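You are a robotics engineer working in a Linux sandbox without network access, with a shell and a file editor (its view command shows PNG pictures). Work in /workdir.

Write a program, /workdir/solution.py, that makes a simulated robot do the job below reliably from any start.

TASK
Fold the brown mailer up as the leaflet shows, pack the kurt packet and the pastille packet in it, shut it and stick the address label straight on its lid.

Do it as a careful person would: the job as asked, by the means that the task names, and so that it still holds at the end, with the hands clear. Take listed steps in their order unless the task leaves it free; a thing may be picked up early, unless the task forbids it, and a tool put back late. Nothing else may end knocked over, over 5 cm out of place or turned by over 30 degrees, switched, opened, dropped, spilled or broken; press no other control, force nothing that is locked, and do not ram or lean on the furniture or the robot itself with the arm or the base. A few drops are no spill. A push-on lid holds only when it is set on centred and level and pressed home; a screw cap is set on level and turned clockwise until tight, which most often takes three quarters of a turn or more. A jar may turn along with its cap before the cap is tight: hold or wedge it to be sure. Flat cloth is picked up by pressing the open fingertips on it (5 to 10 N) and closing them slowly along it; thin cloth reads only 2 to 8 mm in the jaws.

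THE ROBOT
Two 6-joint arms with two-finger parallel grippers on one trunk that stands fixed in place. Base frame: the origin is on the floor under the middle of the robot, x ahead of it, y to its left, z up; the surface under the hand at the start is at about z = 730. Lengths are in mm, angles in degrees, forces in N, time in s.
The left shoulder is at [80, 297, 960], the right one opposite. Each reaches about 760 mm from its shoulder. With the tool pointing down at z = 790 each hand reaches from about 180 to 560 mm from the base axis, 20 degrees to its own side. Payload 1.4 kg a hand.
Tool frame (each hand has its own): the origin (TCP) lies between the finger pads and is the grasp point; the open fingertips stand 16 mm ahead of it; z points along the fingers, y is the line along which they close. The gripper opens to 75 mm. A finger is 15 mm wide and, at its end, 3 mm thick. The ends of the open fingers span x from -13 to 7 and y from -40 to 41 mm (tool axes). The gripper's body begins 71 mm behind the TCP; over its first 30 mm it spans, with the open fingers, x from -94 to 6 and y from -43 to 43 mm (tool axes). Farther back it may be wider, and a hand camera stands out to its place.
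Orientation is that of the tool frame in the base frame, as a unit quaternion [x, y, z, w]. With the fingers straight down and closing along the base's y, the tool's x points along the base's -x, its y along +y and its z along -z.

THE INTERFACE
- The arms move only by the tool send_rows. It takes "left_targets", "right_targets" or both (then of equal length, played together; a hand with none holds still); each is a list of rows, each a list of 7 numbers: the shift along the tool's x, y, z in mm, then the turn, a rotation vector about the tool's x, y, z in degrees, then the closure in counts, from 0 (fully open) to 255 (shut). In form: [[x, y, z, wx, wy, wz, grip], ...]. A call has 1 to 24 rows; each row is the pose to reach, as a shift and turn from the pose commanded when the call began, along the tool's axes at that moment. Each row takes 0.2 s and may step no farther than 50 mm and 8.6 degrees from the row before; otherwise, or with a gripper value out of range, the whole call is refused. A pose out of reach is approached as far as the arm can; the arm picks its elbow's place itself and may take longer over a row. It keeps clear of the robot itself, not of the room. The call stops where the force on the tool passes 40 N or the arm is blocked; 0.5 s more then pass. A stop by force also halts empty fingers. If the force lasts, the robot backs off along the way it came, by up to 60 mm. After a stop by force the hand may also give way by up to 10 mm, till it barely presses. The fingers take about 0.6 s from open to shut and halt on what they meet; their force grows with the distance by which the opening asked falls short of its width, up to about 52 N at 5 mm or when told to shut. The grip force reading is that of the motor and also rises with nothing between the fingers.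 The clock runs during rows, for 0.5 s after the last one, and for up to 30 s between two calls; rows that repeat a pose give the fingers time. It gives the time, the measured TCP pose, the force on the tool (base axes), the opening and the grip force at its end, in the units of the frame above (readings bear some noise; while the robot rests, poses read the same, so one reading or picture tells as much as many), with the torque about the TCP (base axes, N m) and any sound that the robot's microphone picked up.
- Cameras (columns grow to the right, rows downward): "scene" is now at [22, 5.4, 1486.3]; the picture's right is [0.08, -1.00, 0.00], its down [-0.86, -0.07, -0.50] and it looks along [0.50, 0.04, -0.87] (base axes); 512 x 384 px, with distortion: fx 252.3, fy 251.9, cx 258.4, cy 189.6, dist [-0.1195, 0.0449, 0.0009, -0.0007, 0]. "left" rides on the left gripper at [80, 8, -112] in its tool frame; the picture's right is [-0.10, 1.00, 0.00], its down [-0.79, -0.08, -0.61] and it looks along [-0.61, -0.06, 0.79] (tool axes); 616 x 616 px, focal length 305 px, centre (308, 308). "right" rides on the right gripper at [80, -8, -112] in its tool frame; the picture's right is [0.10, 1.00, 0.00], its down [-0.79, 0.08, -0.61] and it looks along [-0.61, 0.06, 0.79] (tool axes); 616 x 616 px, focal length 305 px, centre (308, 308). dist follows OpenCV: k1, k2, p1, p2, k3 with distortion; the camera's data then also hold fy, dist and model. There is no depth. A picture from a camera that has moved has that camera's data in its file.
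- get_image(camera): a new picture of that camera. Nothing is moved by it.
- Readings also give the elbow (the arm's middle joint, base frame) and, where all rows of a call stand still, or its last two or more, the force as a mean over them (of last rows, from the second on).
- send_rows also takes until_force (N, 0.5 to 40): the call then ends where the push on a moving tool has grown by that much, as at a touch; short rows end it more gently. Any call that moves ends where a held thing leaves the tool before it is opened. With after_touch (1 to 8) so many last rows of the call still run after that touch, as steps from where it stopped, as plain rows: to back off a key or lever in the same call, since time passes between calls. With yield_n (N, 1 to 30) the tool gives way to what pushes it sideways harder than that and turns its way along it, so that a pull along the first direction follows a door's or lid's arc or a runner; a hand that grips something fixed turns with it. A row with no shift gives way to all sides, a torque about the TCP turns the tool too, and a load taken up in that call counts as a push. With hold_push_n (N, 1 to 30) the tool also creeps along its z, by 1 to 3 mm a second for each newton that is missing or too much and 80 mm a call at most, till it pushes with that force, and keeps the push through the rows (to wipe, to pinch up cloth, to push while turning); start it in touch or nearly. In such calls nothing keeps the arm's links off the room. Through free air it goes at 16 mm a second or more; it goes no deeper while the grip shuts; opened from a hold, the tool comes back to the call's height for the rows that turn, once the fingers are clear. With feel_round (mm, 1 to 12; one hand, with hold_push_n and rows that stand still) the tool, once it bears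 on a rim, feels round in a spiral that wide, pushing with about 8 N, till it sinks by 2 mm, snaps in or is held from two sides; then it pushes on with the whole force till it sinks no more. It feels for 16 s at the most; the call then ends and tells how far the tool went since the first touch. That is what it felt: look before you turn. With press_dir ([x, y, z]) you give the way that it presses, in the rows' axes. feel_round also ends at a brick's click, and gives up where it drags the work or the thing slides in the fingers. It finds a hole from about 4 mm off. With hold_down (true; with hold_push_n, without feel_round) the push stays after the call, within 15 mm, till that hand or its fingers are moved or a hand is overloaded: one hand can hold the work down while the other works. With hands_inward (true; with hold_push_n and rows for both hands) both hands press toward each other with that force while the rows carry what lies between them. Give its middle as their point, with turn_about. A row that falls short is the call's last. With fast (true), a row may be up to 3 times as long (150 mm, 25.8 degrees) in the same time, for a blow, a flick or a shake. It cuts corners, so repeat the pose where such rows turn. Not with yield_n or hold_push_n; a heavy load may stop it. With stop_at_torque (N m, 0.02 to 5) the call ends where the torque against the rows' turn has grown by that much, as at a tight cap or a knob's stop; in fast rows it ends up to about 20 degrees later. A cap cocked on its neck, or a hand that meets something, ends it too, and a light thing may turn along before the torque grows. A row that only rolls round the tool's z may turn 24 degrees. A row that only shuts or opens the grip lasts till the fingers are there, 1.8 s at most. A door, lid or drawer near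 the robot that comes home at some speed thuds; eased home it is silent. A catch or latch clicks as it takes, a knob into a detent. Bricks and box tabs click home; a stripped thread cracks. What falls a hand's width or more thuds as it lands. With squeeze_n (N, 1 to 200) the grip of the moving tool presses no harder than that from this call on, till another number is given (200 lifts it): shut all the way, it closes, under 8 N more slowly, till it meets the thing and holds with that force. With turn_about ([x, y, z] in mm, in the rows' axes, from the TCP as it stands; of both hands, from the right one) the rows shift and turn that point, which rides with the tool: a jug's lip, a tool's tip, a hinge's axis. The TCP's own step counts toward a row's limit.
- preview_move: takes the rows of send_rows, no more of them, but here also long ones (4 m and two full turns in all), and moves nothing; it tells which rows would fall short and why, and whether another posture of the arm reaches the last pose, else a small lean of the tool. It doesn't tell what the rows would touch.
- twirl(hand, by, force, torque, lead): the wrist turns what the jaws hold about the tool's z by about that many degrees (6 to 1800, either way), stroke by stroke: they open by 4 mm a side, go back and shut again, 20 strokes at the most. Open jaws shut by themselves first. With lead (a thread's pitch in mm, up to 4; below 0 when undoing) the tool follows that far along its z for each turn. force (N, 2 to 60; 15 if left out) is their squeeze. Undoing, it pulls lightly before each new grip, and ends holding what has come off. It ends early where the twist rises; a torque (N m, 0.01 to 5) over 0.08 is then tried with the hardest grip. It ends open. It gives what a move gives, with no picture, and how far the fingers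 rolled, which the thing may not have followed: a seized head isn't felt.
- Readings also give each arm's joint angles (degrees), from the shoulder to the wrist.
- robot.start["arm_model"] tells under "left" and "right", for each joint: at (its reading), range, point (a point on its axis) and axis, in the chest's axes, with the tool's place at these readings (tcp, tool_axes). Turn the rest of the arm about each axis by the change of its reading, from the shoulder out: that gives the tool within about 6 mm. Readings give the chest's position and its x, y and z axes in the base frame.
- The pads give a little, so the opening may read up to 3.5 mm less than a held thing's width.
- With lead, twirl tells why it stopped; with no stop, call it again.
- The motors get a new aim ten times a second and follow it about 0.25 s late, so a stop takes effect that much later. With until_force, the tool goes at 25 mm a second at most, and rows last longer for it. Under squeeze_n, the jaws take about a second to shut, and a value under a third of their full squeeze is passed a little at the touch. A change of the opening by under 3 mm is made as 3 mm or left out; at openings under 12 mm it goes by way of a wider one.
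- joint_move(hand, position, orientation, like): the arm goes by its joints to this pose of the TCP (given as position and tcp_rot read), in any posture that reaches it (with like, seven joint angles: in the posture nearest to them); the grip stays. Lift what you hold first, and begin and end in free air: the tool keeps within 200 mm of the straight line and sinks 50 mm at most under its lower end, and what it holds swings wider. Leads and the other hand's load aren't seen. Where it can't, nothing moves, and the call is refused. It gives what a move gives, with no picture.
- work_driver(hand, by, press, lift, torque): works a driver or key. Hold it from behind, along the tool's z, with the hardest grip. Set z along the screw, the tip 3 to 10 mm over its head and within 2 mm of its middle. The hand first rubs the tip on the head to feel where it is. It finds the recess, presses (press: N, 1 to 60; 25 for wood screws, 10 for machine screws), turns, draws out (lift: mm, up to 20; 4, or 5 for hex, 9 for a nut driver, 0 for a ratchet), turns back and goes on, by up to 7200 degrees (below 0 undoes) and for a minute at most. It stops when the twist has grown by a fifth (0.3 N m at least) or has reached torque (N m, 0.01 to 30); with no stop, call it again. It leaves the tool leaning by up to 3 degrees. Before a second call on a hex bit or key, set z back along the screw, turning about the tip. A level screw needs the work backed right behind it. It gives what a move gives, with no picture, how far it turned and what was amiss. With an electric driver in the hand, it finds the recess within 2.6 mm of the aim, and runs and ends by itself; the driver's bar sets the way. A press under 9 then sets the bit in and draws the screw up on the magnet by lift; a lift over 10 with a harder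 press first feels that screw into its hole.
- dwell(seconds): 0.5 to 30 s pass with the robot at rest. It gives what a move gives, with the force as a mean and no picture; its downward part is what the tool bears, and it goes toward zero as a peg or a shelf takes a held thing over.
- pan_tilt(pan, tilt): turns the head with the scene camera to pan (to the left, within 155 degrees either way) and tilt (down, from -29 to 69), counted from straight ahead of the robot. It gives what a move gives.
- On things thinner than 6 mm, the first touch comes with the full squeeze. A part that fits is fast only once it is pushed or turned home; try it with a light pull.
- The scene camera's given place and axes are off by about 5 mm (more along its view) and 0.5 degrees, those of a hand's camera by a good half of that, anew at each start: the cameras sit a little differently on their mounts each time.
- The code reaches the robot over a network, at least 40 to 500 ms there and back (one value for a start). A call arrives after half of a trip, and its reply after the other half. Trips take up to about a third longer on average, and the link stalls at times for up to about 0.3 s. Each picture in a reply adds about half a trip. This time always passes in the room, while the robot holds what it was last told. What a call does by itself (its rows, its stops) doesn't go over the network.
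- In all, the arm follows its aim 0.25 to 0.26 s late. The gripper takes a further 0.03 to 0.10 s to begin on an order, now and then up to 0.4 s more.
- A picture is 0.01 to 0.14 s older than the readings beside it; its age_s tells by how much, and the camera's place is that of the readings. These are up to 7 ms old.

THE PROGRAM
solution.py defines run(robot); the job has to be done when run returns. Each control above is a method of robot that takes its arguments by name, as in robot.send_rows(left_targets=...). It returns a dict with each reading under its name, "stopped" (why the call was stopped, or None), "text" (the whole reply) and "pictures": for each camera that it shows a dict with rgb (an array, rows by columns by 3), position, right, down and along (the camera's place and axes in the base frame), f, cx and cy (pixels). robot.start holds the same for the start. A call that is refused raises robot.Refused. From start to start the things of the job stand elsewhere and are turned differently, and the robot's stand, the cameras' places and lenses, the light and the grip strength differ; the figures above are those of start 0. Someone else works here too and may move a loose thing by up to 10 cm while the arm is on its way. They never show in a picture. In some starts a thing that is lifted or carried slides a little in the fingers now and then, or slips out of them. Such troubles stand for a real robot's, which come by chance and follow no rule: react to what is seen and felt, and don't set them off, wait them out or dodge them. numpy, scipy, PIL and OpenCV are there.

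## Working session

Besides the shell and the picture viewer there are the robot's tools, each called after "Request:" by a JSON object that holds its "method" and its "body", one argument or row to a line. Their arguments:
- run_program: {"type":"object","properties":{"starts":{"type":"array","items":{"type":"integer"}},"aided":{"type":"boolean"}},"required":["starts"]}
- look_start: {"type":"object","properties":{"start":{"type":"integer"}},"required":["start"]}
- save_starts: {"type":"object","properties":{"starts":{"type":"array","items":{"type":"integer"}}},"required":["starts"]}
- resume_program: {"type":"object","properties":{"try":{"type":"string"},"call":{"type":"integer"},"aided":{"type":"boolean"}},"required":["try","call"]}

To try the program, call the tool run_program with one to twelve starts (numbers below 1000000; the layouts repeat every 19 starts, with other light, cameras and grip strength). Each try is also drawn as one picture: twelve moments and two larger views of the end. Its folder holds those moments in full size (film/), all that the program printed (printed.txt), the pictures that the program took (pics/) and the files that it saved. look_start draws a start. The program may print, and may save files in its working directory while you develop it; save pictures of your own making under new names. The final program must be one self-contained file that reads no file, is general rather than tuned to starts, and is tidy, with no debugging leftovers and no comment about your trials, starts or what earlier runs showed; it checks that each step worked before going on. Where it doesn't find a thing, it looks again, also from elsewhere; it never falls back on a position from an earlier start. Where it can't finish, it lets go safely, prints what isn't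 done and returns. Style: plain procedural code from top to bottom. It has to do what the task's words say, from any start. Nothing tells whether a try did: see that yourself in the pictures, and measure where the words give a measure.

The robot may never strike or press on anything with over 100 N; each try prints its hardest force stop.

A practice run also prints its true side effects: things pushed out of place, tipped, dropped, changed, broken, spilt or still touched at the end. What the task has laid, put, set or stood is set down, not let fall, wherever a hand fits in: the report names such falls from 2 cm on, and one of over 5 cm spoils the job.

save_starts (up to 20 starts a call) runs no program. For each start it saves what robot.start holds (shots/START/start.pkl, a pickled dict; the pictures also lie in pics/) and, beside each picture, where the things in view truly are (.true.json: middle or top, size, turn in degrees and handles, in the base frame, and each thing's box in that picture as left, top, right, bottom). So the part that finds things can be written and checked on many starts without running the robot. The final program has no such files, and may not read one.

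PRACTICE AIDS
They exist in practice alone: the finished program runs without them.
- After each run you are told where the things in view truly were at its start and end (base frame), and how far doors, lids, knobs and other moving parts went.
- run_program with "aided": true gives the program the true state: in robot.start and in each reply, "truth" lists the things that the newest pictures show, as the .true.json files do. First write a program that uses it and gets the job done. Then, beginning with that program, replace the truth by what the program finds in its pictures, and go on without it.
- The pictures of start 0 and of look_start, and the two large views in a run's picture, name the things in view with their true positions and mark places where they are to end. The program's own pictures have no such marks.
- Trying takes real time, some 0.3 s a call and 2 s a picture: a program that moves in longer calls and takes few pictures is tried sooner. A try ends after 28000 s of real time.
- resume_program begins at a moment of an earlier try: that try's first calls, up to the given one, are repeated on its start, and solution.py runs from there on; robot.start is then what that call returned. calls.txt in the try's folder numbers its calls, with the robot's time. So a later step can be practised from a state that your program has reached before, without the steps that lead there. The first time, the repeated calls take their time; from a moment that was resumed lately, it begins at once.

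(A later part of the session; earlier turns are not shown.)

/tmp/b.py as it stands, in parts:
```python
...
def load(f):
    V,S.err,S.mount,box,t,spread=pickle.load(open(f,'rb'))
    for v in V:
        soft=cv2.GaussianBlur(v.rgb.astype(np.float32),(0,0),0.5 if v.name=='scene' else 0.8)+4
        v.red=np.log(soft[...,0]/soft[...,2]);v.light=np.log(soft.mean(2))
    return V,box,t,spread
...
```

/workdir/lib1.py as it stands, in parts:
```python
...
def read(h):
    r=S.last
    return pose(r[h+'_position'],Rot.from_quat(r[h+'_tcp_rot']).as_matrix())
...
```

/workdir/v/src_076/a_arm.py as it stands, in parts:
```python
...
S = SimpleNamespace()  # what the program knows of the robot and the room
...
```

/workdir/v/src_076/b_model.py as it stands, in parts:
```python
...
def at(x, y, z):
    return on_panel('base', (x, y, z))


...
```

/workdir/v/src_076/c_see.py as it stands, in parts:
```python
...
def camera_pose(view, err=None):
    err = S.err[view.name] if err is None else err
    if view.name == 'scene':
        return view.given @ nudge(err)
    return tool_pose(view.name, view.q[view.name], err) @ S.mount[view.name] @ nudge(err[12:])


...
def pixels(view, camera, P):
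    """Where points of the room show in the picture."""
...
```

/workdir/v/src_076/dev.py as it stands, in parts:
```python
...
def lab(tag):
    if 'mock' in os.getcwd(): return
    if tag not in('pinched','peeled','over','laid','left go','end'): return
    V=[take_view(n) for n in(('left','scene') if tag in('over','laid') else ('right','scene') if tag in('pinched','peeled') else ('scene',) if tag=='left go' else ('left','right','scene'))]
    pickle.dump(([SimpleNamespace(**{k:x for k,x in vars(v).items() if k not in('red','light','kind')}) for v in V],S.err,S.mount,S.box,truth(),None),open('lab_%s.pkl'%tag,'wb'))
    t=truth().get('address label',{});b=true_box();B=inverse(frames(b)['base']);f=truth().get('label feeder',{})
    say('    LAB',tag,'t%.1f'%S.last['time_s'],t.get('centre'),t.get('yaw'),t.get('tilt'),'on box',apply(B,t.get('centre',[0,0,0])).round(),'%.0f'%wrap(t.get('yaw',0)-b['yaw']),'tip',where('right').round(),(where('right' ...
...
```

```bash
cd /workdir; for s in 283 295 308 310 311 312 313 315 279 285 284; do echo "== $s"; grep -v "beyond reach" runs/076_start$s/log.txt | grep -m1 -A4 "^  ends" | cut -c1-210 ; done; sed -n 67,72p src/dev.py; sed -n 121,127p src/dev.py
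```

```text
== 283
  ends 9.0 4.999724613713511
     ends l t393.2 o37.3 t0.5 i0.0 F92.1 B46.8 tab x203.9 z82.8 tip [-65 -64  41] tilt -23 w3.2 g14 boxtilt 0 z 0.0 -763 -12.0
    held t396.9 l aim[-98 -64  97] off[1 4 2] w30 box [5 1 1] -1 F92 oL37
     roll l t408.6 o90.1 t72.5 i107.7 F88.0 B88.0 tab x91.7 z3.3 tip [-101    6    8] tilt 0 w8.4 g45 boxtilt 1 z -763 -763 1.0
  TEXT 409.9 ['heard: click, click']
== 295
  ends 8.0 2.6787017414109187
     ends l t368.1 o39.5 t1.2 i0.0 F92.1 B38.6 tab x200.1 z87.4 tip [-64 -59  41] tilt -23 w3.1 g12 boxtilt 0 z 0.0 -763 -11.0
    held t371.3 l aim[-98 -63  97] off[2 5 1] w30 box [ 1 -3  1] 0 B92 iL1 oL40 tL1
     roll l t382.9 o90.2 t70.7 i109.4 F88.0 B88.0 tab x91.7 z3.5 tip [-98   8   8] tilt 1 w8.4 g50 boxtilt 0 z -763 -763 0.0
     eased l t383.9 o89.8 t75.9 i104.3 F88.0 B88.0 tab x91.6 z2.9 tip [-97   8   8] tilt 1 w9.2 g7 boxtilt 0 z -763 -763 0.0
== 308
  ends 9.0 3.7150296221176404
     ends l t369.4 o38.7 t0.8 i0.0 F92.1 B39.3 tab x201.6 z85.6 tip [-65 -58  42] tilt -23 w3.2 g13 boxtilt 0 z 0.0 -763 -12.0
    held t372.9 l aim[-98 -64  97] off[1 3 2] w30 box [ 2 -3  1] 1 F92 oL39
     roll l t384.7 o90.3 t76.6 i103.7 F88.0 B88.0 tab x91.7 z2.8 tip [-94  16   9] tilt 1 w8.7 g40 boxtilt 0 z -763 -763 0.0
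  TEXT 385.9 ['heard: click, click']
== 310
  ends 7.0 4.377123605821453
     ends l t355.7 o38.2 t0.7 i0.0 F92.0 B37.4 tab x202.4 z84.6 tip [-66 -64  43] tilt -23 w3.1 g11 boxtilt 0 z 0.0 -763 -12.0
    held t358.9 l aim[-98 -62  97] off[4 2 2] w29 box [2 1 1] -0 B92 oL38
     roll l t370.1 o90.1 t63.3 i116.4 F88.0 B88.0 tab x91.6 z4.3 tip [-96  13   9] tilt -0 w8.4 g55 boxtilt 0 z -763 -763 0.0
     eased l t371.6 o90.2 t64.0 i115.8 F88.0 B88.0 tab x91.7 z4.2 tip [-97  13   8] tilt -0 w9.0 g6 boxtilt 0 z -763 -763 0.0
== 311
  ends 8.0 -1.4947301049736552
     ends l t350.2 o37.5 t0.6 i0.0 F92.1 B38.7 tab x203.5 z83.2 tip [-60 -71  42] tilt -23 w3.1 g12 boxtilt 0 z 0.0 -763 -12.0
    held t353.4 l aim[-98 -63  97] off[2 6 0] w30 box [-1  8  1] -1 B87 oL38
     roll l t364.6 o90.1 t76.1 i104.3 F88.0 B88.0 tab x91.8 z2.9 tip [-94  -2   8] tilt 1 w8.4 g50 boxtilt 1 z -763 -763 1.0
  TEXT 365.6 ['heard: click, click']
== 312
  ends 8.0 0.9082875683400289
     ends l t480.2 o38.0 t0.6 i0.0 F92.1 B88.1 tab x202.8 z84.1 tip [-66 -63  42] tilt -23 w3.1 g11 boxtilt 0 z 0.0 0.0 -12.0
    held t484.0 l aim[-98 -63  97] off[1 3 0] w30 box [5 1 1] -0 B88 F92 oL38
     roll l t496.0 o89.9 t71.8 i108.4 F88.0 B87.1 tab x91.8 z3.4 tip [-99   6   8] tilt -0 w8.7 g26 boxtilt 1 z -763 2.0 1.0
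     eased l t497.3 o89.9 t72.6 i107.6 F88.0 B87.1 tab x91.7 z3.3 tip [-99   6   8] tilt -0 w8.7 g26 boxtilt 1 z -763 2.0 1.0
== 313
  ends 8.0 1.7033402015189267
     ends l t337.9 o37.8 t0.7 i0.0 F92.1 B37.3 tab x203.0 z83.9 tip [-61 -63  42] tilt -23 w3.1 g12 boxtilt 0 z 0.0 -763 -12.0
    held t341.0 l aim[-98 -63  97] off[4 5 2] w30 box [0 2 1] -1 B90 oL38
     roll l t352.0 o90.2 t69.7 i110.4 F88.0 B88.0 tab x91.7 z3.6 tip [-97   6  11] tilt 1 w8.6 g50 boxtilt 0 z -763 -763 0.0
     eased l t353.0 o90.0 t76.4 i103.9 F88.0 B88.0 tab x91.7 z2.8 tip [-97   7  11] tilt 1 w9.4 g6 boxtilt 0 z -763 -763 0.0
== 315
  ends 6.0 2.128862188665039
     ends l t381.8 o38.1 t0.7 i0.0 F92.1 B37.9 tab x202.6 z84.4 tip [-69 -58  41] tilt -23 w3.1 g12 boxtilt 0 z 0.0 -763 -12.0
    held t385.3 l aim[-98 -61  97] off[2 3 0] w30 box [ 6 -4  1] -0 B91 oL38
     roll l t397.0 o90.4 t10.3 i7.0 F88.0 B91.3 tab x77.2 z131.7 tip [-135   25    1] tilt -3 w0.0 g38 boxtilt 0 z -763 0.0 0.0
  FAILED the left hand missed its grip
== 279
  ends 6.0 3.7111094729085607
     ends l t365.7 o37.6 t0.7 i0.0 F92.1 B91.6 tab x203.3 z83.5 tip [-64 -58  42] tilt -23 w3.1 g12 boxtilt 0 z 0.0 0.0 -12.0
    held t369.1 l aim[-98 -61  97] off[5 3 4] w30 box [ 4 -3  1] -1 B92 F92 oL38
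     roll l t380.5 o90.1 t74.6 i105.7 F88.1 B88.0 tab x91.8 z3.0 tip [-98  10   8] tilt 1 w8.5 g50 boxtilt 0 z 0.0 -763 1.0
  TEXT 382.1 ['heard: click, click']
== 285
  ends 7.0 1.4019522089879501
     ends l t355.7 o37.5 t0.6 i0.0 F92.1 B38.6 tab x203.5 z83.2 tip [-66 -63  41] tilt -23 w3.0 g13 boxtilt 0 z 0.0 -763 -12.0
    held t359.1 l aim[-98 -62  97] off[2 3 2] w30 box [4 1 1] -0 F92 oL38
     roll l t370.8 o90.2 t70.9 i109.2 F88.0 B88.0 tab x91.7 z3.5 tip [-97   9  10] tilt 0 w8.6 g35 boxtilt 0 z -763 -763 0.0
     eased l t371.9 o90.1 t71.1 i109.0 F88.0 B88.0 tab x91.7 z3.5 tip [-97   9  10] tilt 0 w8.6 g34 boxtilt 0 z -763 -763 0.0
== 284
  ends 6.0 -0.7441424118630948
     ends l t481.9 o38.2 t0.7 i0.0 F92.1 B38.5 tab x202.4 z84.6 tip [-64 -60  41] tilt -23 w3.0 g14 boxtilt 0 z 0.0 -763 -12.0
    held t485.7 l aim[-98 -62  97] off[0 3 2] w30 box [2 0 2] -0 B92 oL38
     roll l t497.9 o90.0 t75.3 i105.0 F88.0 B88.0 tab x91.8 z3.0 tip [-98   3   7] tilt 1 w8.5 g58 boxtilt 2 z -763 -763 2.0
  TEXT 499.2 ['heard: click, click']
def rel(h): return apply(inverse(frames(S.box)['base']),where(h))
def brief(tag=''):
    m=truth().get('brown mailer',{});B=inverse(frames(S.box)['base'])
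    if getattr(S,'slip',0) and m:
        TB=inverse(frames(true_box())['base']);say('    ',tag,*['%s on%s off%s F%s'%(h[0],apply(TB,where(h)).round().astype(int),(where(h)-stay(h).p).round().astype(int),np.round(S.last[h+'_ft_force']).astype(int)) for h in S.moved],m['centre'],m['yaw']);return
    say('   ',tag,'t%.1f'%S.last['time_s'],*['%s aim%s off%s w%.0f'%(h[0],apply(B,stay(h).p).round().astype(int),(B[:3,:3]@(where(h)-stay(h).p)).round().astype(int),width(h))+(' f%s'%(B[:3,:3]@S.last[h+'_ft_force']).round().astype(int) if getattr(S,'forces',0) else '') for h in S.moved[:1]],'box',apply(B,m.get('centre',[0,0,0])).round().astype(int),'%.0f'%wrap(m.get('yaw',0)-S.box['yaw']),' '.join('%s%d'%(k,v) for k,v in sorted(angles().items()) if not getattr(S,'only',None) or re.search(S.only,k)))
def fine(h,tag):
    b=true_box();B=inverse(frames(b)['base']);tip=apply(B@frames(b)[h+' inner'],(ACROSS[h]*231.5,33,1.5));z=B[:3,:3]@tool_pose(h,true_joints(h))[:3,2]
    say('    ',tag,h[0],'t%.1f'%S.last['time_s'],'o%.1f t%.1f i%.1f F%.1f B%.1f'%tuple(b[n] for n in(h+' outer',h+' top',h+' inner','front','back')),'tab x%.1f z%.1f'%(abs(tip[0]),tip[2]),'tip',apply(B,where(h)).round().astype(int),'tilt %.0f'%np.degrees(np.arcsin(z[0]*ACROSS[h])),'w%.1f g%.0f'%(width(h),S.last[h+'_gripper_force']),'boxtilt',truth().get('brown mailer',{}).get('tilt'),'z',*[truth().get(n,{}).get('centre',[0]*3)[2]-763 for n in('front wall','back wall','left outer wall')])
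def both(tag):
    b=true_box();B=inverse(frames(b)['base'])
    say('    ',tag,'t%.1f'%S.last['time_s'],'B%.1f lid%.1f tuck%.1f wL%.1f wR%.1f'%tuple(b[n] for n in('back','lid','tuck','left wing','right wing')),'box',place_of(b),truth().get('brown mailer',{}).get('centre',[0]*3)[2],truth().get('brown mailer',{}).get('tilt'),*['%s%s off%s rot%s f%s'%(h[0],apply(B,where(h)).round().astype(int),(B[:3,:3]@(where(h)-stay(h).p)).round().astype(int),(B[:3,:3]@turn_of(tool_pose(h,true_joints(h))[:3,:3]@stay(h).R.T)).round().astype(int),(B[:3,:3]@S.last[h+'_ft_force']).round().astype(int)) for h in S.moved[:1]],'w%.1f/%.1f g%.0f'%(width('right'),S.arm['right'].opening,S.last['right_gripper_force']),'dq',joints('right')-S.arm['right'].aim)
```

```bash
cd /workdir; sed -n 128,134p src/dev.py | cut -c1-700; for s in 283 295 308 311 312 313 279 285 284; do echo "== $s"; grep -E "LAB (pinched|peeled|over|laid|left go|end)|^  label \[" runs/076_start$s/log.txt | sed -E "s/\{'name.*'top': /T/; s/, 'size.*'yaw'/ yaw/; s/namespace//" | cut -c1-200 ; done; sed -n 174,200p src/f_drag.py
```

```text
def lab(tag):
    if 'mock' in os.getcwd(): return
    if tag not in('pinched','peeled','over','laid','left go','end'): return
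    V=[take_view(n) for n in(('left','scene') if tag in('over','laid') else ('right','scene') if tag in('pinched','peeled') else ('scene',) if tag=='left go' else ('left','right','scene'))]
    pickle.dump(([SimpleNamespace(**{k:x for k,x in vars(v).items() if k not in('red','light','kind')}) for v in V],S.err,S.mount,S.box,truth(),None),open('lab_%s.pkl'%tag,'wb'))
    t=truth().get('address label',{});b=true_box();B=inverse(frames(b)['base']);f=truth().get('label feeder',{})
    say('    LAB',tag,'t%.1f'%S.last['time_s'],t.get('centre'),t.get('yaw'),t.get('tilt'),'on box',apply(B,t.get('centre',[0,0,0])).round(),'%.0f'%wrap(t.get('yaw',0)-b['yaw']),'tip',where('right').round(),(where('right')-stay('right').p).round(),'w%.1f'%width('right'),'f',np.round(S.last['right_ft_force']),'feeder',f.get('centre'),'lid%.1f'%b['lid'],place_of(b))
== 283
  label [ 302. -364.  805.] -120.0 (camera=-1, skew=-10, slope=70) {'name': 'address label', 'centre': [298.0, -365.0, 805.0] yaw: -120.0, 'tilt': 0, 'foot_top_z': [804.0, 806.0]}
  label [ 303. -363.  805.] -120.0 (camera=-1, skew=-10, slope=70) {'name': 'address label', 'centre': [298.0, -365.0, 805.0] yaw: -120.0, 'tilt': 0, 'foot_top_z': [804.0, 806.0]}
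    LAB pinched t707.5 [324.0, -371.0, 820.0] -119.0 0 on box [ 420. -122.   90.] -27 tip [ 297. -352.  824.] [24. -6. 16.] w0.0 f [ 5. -3.  2.] feeder [326.0, -381.0, 767.0] lid90.9 [462.8  43.8 -92.
    LAB peeled t711.8 [340.0, -386.0, 890.0] -120.0 65 on box [ 434. -106.  160.] -28 tip [ 331. -377.  924.] [2. 1. 3.] w0.0 f [-1.  2. -3.] feeder [326.0, -381.0, 767.0] lid90.9 [462.8  43.8 -92.2]
    LAB over t719.2 [475.0, 40.0, 852.0] -92.0 41 on box [  4.  12. 122.] 0 tip [448.  46. 877.] [-4.  1. -2.] w0.0 f [-0. -1.  2.] feeder None lid90.9 [462.9  44.3 -92.1]
    LAB laid t724.2 [474.0, 40.0, 802.0] -93.0 2 on box [ 4. 11. 72.] -1 tip [436.  46. 804.] [0. 1. 4.] w0.0 f [ 1. -0.  3.] feeder [326.0, -381.0, 767.0] lid90.9 [462.9  44.3 -92.1]
    LAB left go t735.5 [471.0, 40.0, 794.0] -93.0 2 on box [ 4.  8. 64.] -1 tip [361.  52. 833.] [-0.  4. -3.] w14.0 f [ 2.  7. -2.] feeder [326.0, -381.0, 767.0] lid90.9 [462.9  44.3 -92.1]
    LAB end t767.2 [471.0, 40.0, 794.0] -93.0 2 on box [ 3.  9. 64.] -0 tip [ 170. -510.  984.] [-0.  0. -1.] w14.0 f [-4.  6. -5.] feeder [326.0, -381.0, 767.0] lid90.0 [461.9  43.6 -92.5]
== 295
  label [ 441. -249.  805.] -73.0 (camera=-1, skew=20, slope=30) {'name': 'address label', 'centre': [439.0, -247.0, 805.0] yaw: -73.0, 'tilt': 0, 'foot_top_z': [804.0, 806.0]}
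    LAB pinched t650.1 [441.0, -246.0, 813.0] -72.0 1 on box [289. -10.  83.] 20 tip [ 408. -255.  813.] [1. 4. 5.] w0.1 f [3. 2. 6.] feeder [470.0, -237.0, 767.0] lid90.9 [461.6  42.2 -92.1]
    LAB peeled t653.8 [486.0, -241.0, 889.0] -73.0 65 on box [282.  35. 159.] 19 tip [ 471. -241.  921.] [ 1. -1.  0.] w0.1 f [-5. -0. -2.] feeder [470.0, -237.0, 767.0] lid90.9 [461.6  42.2 -92.1]
    LAB over t658.9 [472.0, 42.0, 851.0] -91.0 42 on box [  0.  10. 121.] 1 tip [446.  45. 875.] [-4.  2. -3.] w0.1 f [ 1. -0.  3.] feeder [470.0, -237.0, 767.0] lid90.9 [461.7  42.7 -91.7]
    LAB laid t662.8 [471.0, 40.0, 802.0] -92.0 2 on box [ 2.  9. 72.] -0 tip [436.  44. 804.] [1. 1. 4.] w0.1 f [2. 1. 6.] feeder [470.0, -237.0, 767.0] lid91.0 [461.7  42.7 -91.7]
    LAB left go t672.8 [468.0, 40.0, 795.0] -92.0 2 on box [ 3.  6. 65.] -0 tip [361.  52. 842.] [2. 6. 6.] w13.9 f [ 4.  5. -2.] feeder [470.0, -237.0, 767.0] lid91.0 [461.7  42.7 -91.7]
    LAB end t700.9 [468.0, 40.0, 794.0] -92.0 2 on box [ 3.  7. 64.] 1 tip [ 169. -510.  983.] [-1. -0. -2.] w13.9 f [-4.  7. -5.] feeder None lid90.0 [461.6  43.5 -92.7]
== 308
  label [ 387. -403.  805.] -77.0 (camera=-1, skew=-15, slope=50) {'name': 'address label', 'centre': [384.0, -403.0, 805.0] yaw: -77.0, 'tilt': 0, 'foot_top_z': [804.0, 806.0]}
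    LAB pinched t701.2 [386.0, -400.0, 818.0] -76.0 0 on box [443. -68.  88.] 15 tip [ 360. -409.  811.] [7. 2. 3.] w0.3 f [2. 2. 6.] feeder [416.0, -395.0, 767.0] lid90.9 [464.1  41.6 -91.2]
    LAB peeled t705.4 [423.0, -391.0, 895.0] -77.0 65 on box [433. -32. 165.] 14 tip [ 415. -396.  919.] [-1.  0. -2.] w0.3 f [-8. -1. -3.] feeder [416.0, -395.0, 767.0] lid90.9 [464.1  41.6 -91.2]
    LAB over t713.0 [462.0, 50.0, 857.0] -89.0 41 on box [ -9.  -2. 127.] 2 tip [451.  44. 877.] [-2.  3. -2.] w0.3 f [1. 2. 3.] feeder None lid90.9 [463.8  41.1 -91. ]
    LAB laid t717.8 [459.0, 44.0, 802.0] -91.0 3 on box [-3. -5. 72.] 0 tip [436.  42. 800.] [-0.  1.  0.] w0.3 f [3. 2. 2.] feeder [416.0, -395.0, 767.0] lid90.9 [463.8  41.1 -91. ]
    LAB left go t728.8 [456.0, 44.0, 794.0] -90.0 2 on box [-3. -8. 64.] 1 tip [362.  48. 835.] [ 1.  5. -1.] w13.6 f [ 2. 11. -2.] feeder [416.0, -395.0, 767.0] lid91.0 [463.8  41.1 -91. ]
    LAB end t759.7 [456.0, 44.0, 794.0] -90.0 2 on box [-2. -8. 64.] 1 tip [ 167. -511.  985.] [-3. -1.  0.] w13.6 f [-2.  4. -3.] feeder [416.0, -395.0, 767.0] lid90.0 [463.7  41.4 -91. ]
== 311
  label [ 307. -323.  805.] -108.0 (camera=-1, skew=-10, slope=65) {'name': 'address label', 'centre': [314.0, -317.0, 805.0] yaw: -108.0, 'tilt': 0, 'foot_top_z': [804.0, 806.0]}
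    LAB pinched t612.0 [313.0, -316.0, 820.0] -108.0 1 on box [ 358. -147.   90.] -18 tip [ 278. -312.  811.] [4. 1. 3.] w0.2 f [4. 1. 0.] feeder [346.0, -328.0, 767.0] lid90.9 [461.8  41.  -90.3]
    LAB peeled t615.5 [352.0, -327.0, 901.0] -108.0 65 on box [ 369. -108.  171.] -18 tip [ 336. -332.  921.] [ 0.  0. -0.] w0.2 f [-4. -0. -2.] feeder [346.0, -328.0, 767.0] lid90.9 [461.8  41.  -90.
    LAB over t620.8 [472.0, 48.0, 860.0] -90.0 41 on box [ -6.  11. 130.] -0 tip [449.  43. 878.] [-1.  1. -1.] w0.2 f [-0.  2.  3.] feeder [346.0, -328.0, 767.0] lid90.9 [461.3  41.6 -90. ]
    LAB laid t624.6 [467.0, 45.0, 806.0] -90.0 4 on box [-3.  6. 76.] -0 tip [434.  41. 802.] [ 0. -1.  2.] w0.2 f [1. 0. 4.] feeder [346.0, -328.0, 767.0] lid90.9 [461.3  41.6 -90. ]
    LAB left go t634.4 [463.0, 45.0, 795.0] -90.0 2 on box [-3.  2. 65.] -0 tip [359.  45. 835.] [-0.  4. -1.] w14.3 f [ 2.  8. -3.] feeder [346.0, -328.0, 767.0] lid91.0 [461.3  41.6 -90. ]
    LAB end t662.9 [463.0, 45.0, 794.0] -90.0 2 on box [-3.  2. 64.] 0 tip [ 169. -510.  985.] [-1. -0.  0.] w14.3 f [-2.  5. -5.] feeder [346.0, -328.0, 767.0] lid90.0 [460.7  41.7 -90.2]
== 312
  label [ 447. -530.  805.] -114.0 (camera=-1, skew=0, slope=30) {'name': 'address label', 'centre': [448.0, -530.0, 805.0] yaw: -114.0, 'tilt': 0, 'foot_top_z': [804.0, 806.0]}
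    LAB pinched t839.6 [450.0, -531.0, 813.0] -114.0 0 on box [573.   2.  83.] -22 tip [ 417. -516.  814.] [ 2. -1.  6.] w0.3 f [2. 0. 6.] feeder [478.0, -544.0, 767.0] lid91.0 [463.9  42.2 -91.6]
    LAB peeled t844.3 [490.0, -553.0, 887.0] -114.0 65 on box [594.  42. 157.] -22 tip [ 474. -544.  921.] [-0. -2. -0.] w0.3 f [-9.  3. -2.] feeder [478.0, -544.0, 767.0] lid91.0 [463.9  42.2 -91.6]
    LAB over t852.5 [479.0, 44.0, 850.0] -91.0 41 on box [ -2.  15. 120.] 1 tip [450.  47. 875.] [-3.  4. -4.] w0.3 f [0. 1. 3.] feeder None lid91.0 [464.1  42.7 -91.5]
    LAB laid t857.9 [478.0, 38.0, 803.0] -92.0 2 on box [ 4. 14. 73.] -0 tip [439.  43. 805.] [2. 0. 5.] w0.3 f [ 0. -1.  4.] feeder None lid91.0 [464.1  42.7 -91.5]
    LAB left go t869.4 [475.0, 38.0, 795.0] -92.0 2 on box [ 4. 11. 65.] -0 tip [365.  50. 837.] [3. 4. 1.] w14.0 f [ 4.  6. -2.] feeder None lid91.0 [464.1  42.7 -91.5]
    LAB end t901.5 [475.0, 38.0, 794.0] -92.0 2 on box [ 4. 11. 64.] -0 tip [ 170. -511.  985.] [-0. -1. -0.] w14.0 f [-3.  6. -4.] feeder [478.0, -544.0, 767.0] lid90.0 [463.9  42.8 -91.9]
== 313
  label [ 530. -425.  805.] -60.0 (camera=1, skew=10, slope=30) {'name': 'address label', 'centre': [534.0, -424.0, 805.0] yaw: -60.0, 'tilt': 0, 'foot_top_z': [804.0, 806.0]}
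    LAB pinched t616.0 [537.0, -422.0, 813.0] -60.0 0 on box [462.  85.  83.] 32 tip [ 501. -441.  813.] [1. 1. 5.] w0.4 f [0. 0. 4.] feeder [563.0, -408.0, 767.0] lid90.9 [464.8  42.4 -91.6]
    LAB peeled t619.7 [572.0, -402.0, 896.0] -60.0 64 on box [441. 120. 166.] 32 tip [ 556. -408.  926.] [0. 2. 5.] w0.4 f [-11.   5.  -2.] feeder [563.0, -408.0, 767.0] lid90.9 [464.8  42.4 -91.6]
    LAB over t624.9 [478.0, 46.0, 852.0] -91.0 42 on box [ -4.  13. 122.] 0 tip [451.  44. 875.] [-3.  1. -4.] w0.4 f [1. 1. 3.] feeder None lid90.9 [464.6  42.6 -91.2]
    LAB laid t628.7 [475.0, 43.0, 802.0] -92.0 2 on box [-1. 10. 72.] -1 tip [438.  44. 804.] [0. 1. 4.] w0.4 f [ 0. -1.  7.] feeder None lid91.0 [464.6  42.6 -91.2]
    LAB left go t638.5 [473.0, 44.0, 795.0] -92.0 2 on box [-2.  8. 65.] -1 tip [360.  52. 840.] [-3.  7.  4.] w13.7 f [ 3.  5. -4.] feeder None lid91.0 [464.6  42.6 -91.2]
    LAB end t666.1 [473.0, 44.0, 794.0] -92.0 2 on box [-0.  7. 64.] 0 tip [ 169. -509.  983.] [-1.  1. -2.] w13.7 f [-3.  5. -4.] feeder None lid90.0 [466.3  43.9 -92.3]
== 279
  label [ 281. -509.  805.] -86.0 (camera=1, skew=30, slope=30) {'name': 'address label', 'centre': [277.0, -508.0, 805.0] yaw: -86.0, 'tilt': 0, 'foot_top_z': [804.0, 806.0]}
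    LAB pinched t639.6 [280.0, -508.0, 814.0] -86.0 0 on box [ 551. -175.   84.] 5 tip [ 249. -506.  812.] [3. 6. 4.] w0.3 f [4. 9. 5.] feeder [310.0, -506.0, 767.0] lid90.9 [462.3  40.8 -90.7]
    LAB peeled t643.5 [318.0, -511.0, 890.0] -87.0 65 on box [ 554. -137.  160.] 4 tip [ 311. -506.  921.] [-0.  1.  0.] w0.3 f [-2. -1. -4.] feeder [310.0, -506.0, 767.0] lid90.9 [462.3  40.8 -90.7]
    LAB over t650.1 [473.0, 35.0, 851.0] -91.0 42 on box [  6.  11. 121.] -1 tip [449.  42. 875.] [-2.  0. -3.] w0.3 f [1. 0. 3.] feeder None lid90.9 [462.2  41.3 -90.4]
    LAB laid t654.6 [472.0, 33.0, 804.0] -92.0 1 on box [ 8. 10. 74.] -2 tip [439.  41. 804.] [ 4. -0.  4.] w0.3 f [-5. -4.  9.] feeder None lid91.0 [462.2  41.3 -90.4]
    LAB left go t665.2 [470.0, 35.0, 795.0] -92.0 2 on box [ 6.  8. 65.] -2 tip [365.  46. 842.] [5. 4. 6.] w14.3 f [ 4.  2. -4.] feeder None lid91.0 [462.2  41.3 -90.4]
    LAB end t694.9 [470.0, 35.0, 794.0] -92.0 2 on box [ 9.  5. 64.] -1 tip [ 167. -512.  985.] [-3. -2.  0.] w14.3 f [-3.  4. -4.] feeder [310.0, -506.0, 767.0] lid90.0 [465.3  44.  -90.8]
== 285
  label [ 429. -370.  805.] -67.0 (camera=1, skew=20, slope=30) {'name': 'address label', 'centre': [431.0, -371.0, 805.0] yaw: -67.0, 'tilt': 0, 'foot_top_z': [804.0, 806.0]}
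    LAB pinched t618.7 [434.0, -368.0, 813.0] -66.0 0 on box [414. -57.  83.] 19 tip [ 400. -386.  811.] [ 3. -3.  3.] w0.3 f [ 1. -0.  4.] feeder [462.0, -358.0, 767.0] lid90.9 [455.  49. -85.]
    LAB peeled t622.6 [470.0, -350.0, 887.0] -67.0 66 on box [399. -20. 157.] 18 tip [ 456. -358.  920.] [-0.  0. -1.] w0.3 f [-3.  0. -4.] feeder [462.0, -358.0, 767.0] lid90.9 [455.  49. -85.]
    LAB over t628.9 [466.0, 58.0, 850.0] -83.0 42 on box [ -7.  14. 120.] 2 tip [438.  50. 875.] [-3.  1. -4.] w0.3 f [ 0. -0.  5.] feeder [462.0, -358.0, 767.0] lid90.9 [452.9  49.5 -84.5]
    LAB laid t633.2 [466.0, 52.0, 802.0] -85.0 2 on box [-1. 13. 72.] -0 tip [428.  47. 805.] [2. 1. 5.] w0.3 f [-0. -2.  5.] feeder [462.0, -358.0, 767.0] lid91.1 [452.9  49.5 -84.5]
    LAB left go t643.7 [463.0, 52.0, 794.0] -85.0 2 on box [-2. 10. 64.] -0 tip [351.  45. 843.] [0. 5. 7.] w14.3 f [ 4.  2. -4.] feeder [462.0, -358.0, 767.0] lid91.0 [452.9  49.5 -84.5]
    LAB end t673.1 [463.0, 52.0, 794.0] -85.0 2 on box [-1.  9. 64.] 0 tip [ 171. -510.  985.] [ 1.  0. -0.] w14.3 f [-3.  6. -4.] feeder [462.0, -358.0, 767.0] lid90.0 [454.1  50.3 -85.2]
== 284
  label [ 478. -371.  805.] -71.0 (camera=-1, skew=-5, slope=30) {'name': 'address label', 'centre': [480.0, -373.0, 805.0] yaw: -71.0, 'tilt': 0, 'foot_top_z': [804.0, 806.0]}
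    LAB pinched t849.2 [478.0, -368.0, 815.0] -71.0 2 on box [409.  19.  85.] 20 tip [ 446. -379.  810.] [1. 4. 2.] w0.0 f [1. 1. 6.] feeder [511.0, -362.0, 767.0] lid91.0 [464.   41.  -90.7]
    LAB peeled t854.0 [526.0, -360.0, 890.0] -75.0 64 on box [400.  67. 160.] 16 tip [ 507. -362.  921.] [ 0. -1.  0.] w0.2 f [-7. -2. -1.] feeder [511.0, -362.0, 767.0] lid91.0 [464.   41.  -90.7]
    LAB over t862.1 [476.0, 49.0, 847.0] -92.0 42 on box [ -8.  12. 117.] -2 tip [449.  46. 876.] [-3.  4. -3.] w0.2 f [-0. -0.  3.] feeder [511.0, -362.0, 767.0] lid91.0 [464.1  41.3 -90.4]
    LAB laid t867.3 [473.0, 39.0, 804.0] -93.0 4 on box [ 2.  9. 74.] -3 tip [437.  42. 809.] [0. 1. 9.] w0.2 f [-0.  0.  6.] feeder [511.0, -362.0, 767.0] lid91.0 [464.1  41.3 -90.4]
    LAB left go t878.9 [469.0, 39.0, 795.0] -93.0 2 on box [ 2.  5. 65.] -3 tip [363.  47. 836.] [ 1.  5. -0.] w14.0 f [ 3.  7. -2.] feeder [511.0, -362.0, 767.0] lid91.0 [464.1  41.3 -90.4]
    LAB end t911.5 [469.0, 39.0, 794.0] -93.0 2 on box [ 1.  6. 64.] -3 tip [ 172. -511.  984.] [ 2. -1. -1.] w14.0 f [-2.  6. -4.] feeder [511.0, -362.0, 767.0] lid90.0 [462.9  40.4 -89.8]
def drag_blank(goal):
    for _ in range(12):
        if is_at(goal):
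            return
        beyond = vec(0, 0, np.clip(wrap(goal[2] - S.box['yaw']), -3, 3))
        tracks, reached = best_stroke(best_path(outline(S.box), place_of(S.box), goal + beyond, 1.15))
        try:
            drag(tracks, 6)
        except Stopped:
            recover()
        S.box.update(zip(PLACE, reached));say('stroke to', reached)
        look(x=20, y=20, yaw=10)
    if not is_at(goal, 2):
        raise GiveUp('the blank would not slide into place')


def plan_places():
    """Where the mailer is to lie for its front and back, and for the rest; and the points that it sweeps on its way."""
    flat = outline(S.box)
    walled = outline({**S.box, 'front': 75, 'back': 75})
    S.first_place = best_place(outline(S.box, [(x, -215) for x in (-10, 50, 110)]), (410, -15, -4), (20, 50, 6))
    hand = np.array([(250, -140), (250, -80), (300, -80), (325, -30), (330, 10), (325, 50)])
    S.place_for = {'right': best_place(np.vstack([walled, hand]), (436, 50, -90), (8, 60, 0)),
                   'left': best_place(np.minimum(np.vstack([walled, hand]), (200, 400)), (436, -35, -90), (8, 50, 0))}
    S.place_for['ears'] = best_place(np.vstack([walled, np.minimum(hand, (262, 400)), (250, 110)]), np.minimum(S.place_for['right'], (460, 100, 0)), (8, 30, 0))
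    paths = [(flat, best_path(flat, place_of(S.box), S.first_place)), (walled, [S.place_for['right']]),
             (walled, best_path(walled, S.first_place, S.place_for['ears'], held=True))]
```

```bash
cd /workdir; ls runs/076_start308 | head -20; cat > /tmp/l1.py <<'E'
exec(open('/workdir/v/load.py').read())
ims=[]
for s in (308,311,312,284,279,283):
    V,S.err,S.mount,S.box,tr,_=pickle.load(open('runs/076_start%d/lab_over.pkl'%s,'rb'))
    row=[]
    for v in V:
        im=v.rgb.copy()
        if v.name=='scene':
            u=pixels(v,camera_pose(v),at(0,0,80)).astype(int);im=cv2.resize(im[u[1]-60:u[1]+60,u[0]-60:u[0]+60],(400,400),interpolation=cv2.INTER_CUBIC)
        else: im=cv2.resize(im,(400,400))
        row.append(im)
    ims.append(np.hstack(row))
Image.fromarray(np.vstack([np.hstack(ims[i:i+2]) for i in (0,2,4)])).save('/tmp/lab.png')
E
sed -i '1a from PIL import Image' /tmp/l1.py; python3 /tmp/l1.py; sed -n 1,60p src/c_see.py
```

```text
calls.txt
film
film.png
lab_end.pkl
lab_laid.pkl
lab_left go.pkl
lab_over.pkl
lab_peeled.pkl
lab_pinched.pkl
log.txt
look01.jpg
look01.pkl
look02.jpg
look02.pkl
look03.jpg
look03.pkl
look04.jpg
look04.pkl
look05.jpg
look05.pkl

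# ---------------------------------------------------------------- pictures

def given_pose(picture):
    U, _, V = np.linalg.svd(np.column_stack([picture[k] for k in ('right', 'down', 'along')]))
    return pose(picture['position'], U @ V)


def camera_pose(view, err=None):
    err = S.err[view.name] if err is None else err
    if view.name == 'scene':
        return view.given @ nudge(err)
    return tool_pose(view.name, view.q[view.name], err) @ S.mount[view.name] @ nudge(err[12:])


def pivot_of(view):
    """The point about which this camera's errors turn it."""
    return (view.given if view.name == 'scene' else tool_pose(view.name, view.q[view.name]))[:3, 3]


def pixels(view, camera, P):
    """Where points of the room show in the picture."""
    D = (P - camera[:3, 3]) @ camera[:3, :3]
    depth = np.maximum(D[..., 2], 5)
    x, y = D[..., 0] / depth, D[..., 1] / depth
    if view.dist is not None:
        k1, k2, p1, p2, _ = view.dist
        r2 = np.minimum(x * x + y * y, 2)
        grow = 1 + k1 * r2 + k2 * r2 * r2
        x, y = x * grow + 2 * p1 * x * y + p2 * (r2 + 2 * x * x), y * grow + p1 * (r2 + 2 * y * y) + 2 * p2 * x * y
    return np.stack([x, y], -1) * view.focal + view.centre


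def sample(image, uv):
    return map_coordinates(image, [uv[..., 1], uv[..., 0]], order=1, mode='constant', cval=np.nan)


def make_view(name, picture, q, openings):
    rgb = picture['rgb']
    soft = cv2.GaussianBlur(rgb.astype(np.float32), (0, 0), 0.5 if name == 'scene' else 0.8) + 4
    view = SimpleNamespace(name=name, rgb=rgb, q=q, given=given_pose(picture), dist=picture.get('dist'),
                           focal=vec(picture['f'], picture.get('fy', picture['f'])),
                           centre=vec(picture['cx'], picture['cy']) - 0.5,
                           red=np.log(soft[..., 0] / soft[..., 2]), light=np.log(soft.mean(2)))
    hidden, camera = np.zeros(rgb.shape[:2], np.uint8), camera_pose(view)
    for h in SIDE:
        B = balls(h, q[h], openings[h])[:10 if h == name else None]
        if name == 'scene':
            B = np.vstack([B, np.linspace(B[-4], B[-5], 9), np.linspace(B[-4], np.r_[shoulder(h), 50], 9)])
        depth = (B[:, :3] - camera[:3, 3]) @ camera[:3, 2]
        for uv, r, d in zip(pixels(view, camera, B[:, :3]), B[:, 3], depth):
            if d > r:
                cv2.circle(hidden, tuple(np.rint(uv).astype(int).tolist()), int(view.focal[0] * r / d) + 1, 1, -1)
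    view.hidden = hidden > 0
    return view


def take_view(name):
    picture, q = get_picture(name), {h: true_joints(h) for h in SIDE}
    if name in SIDE:
```

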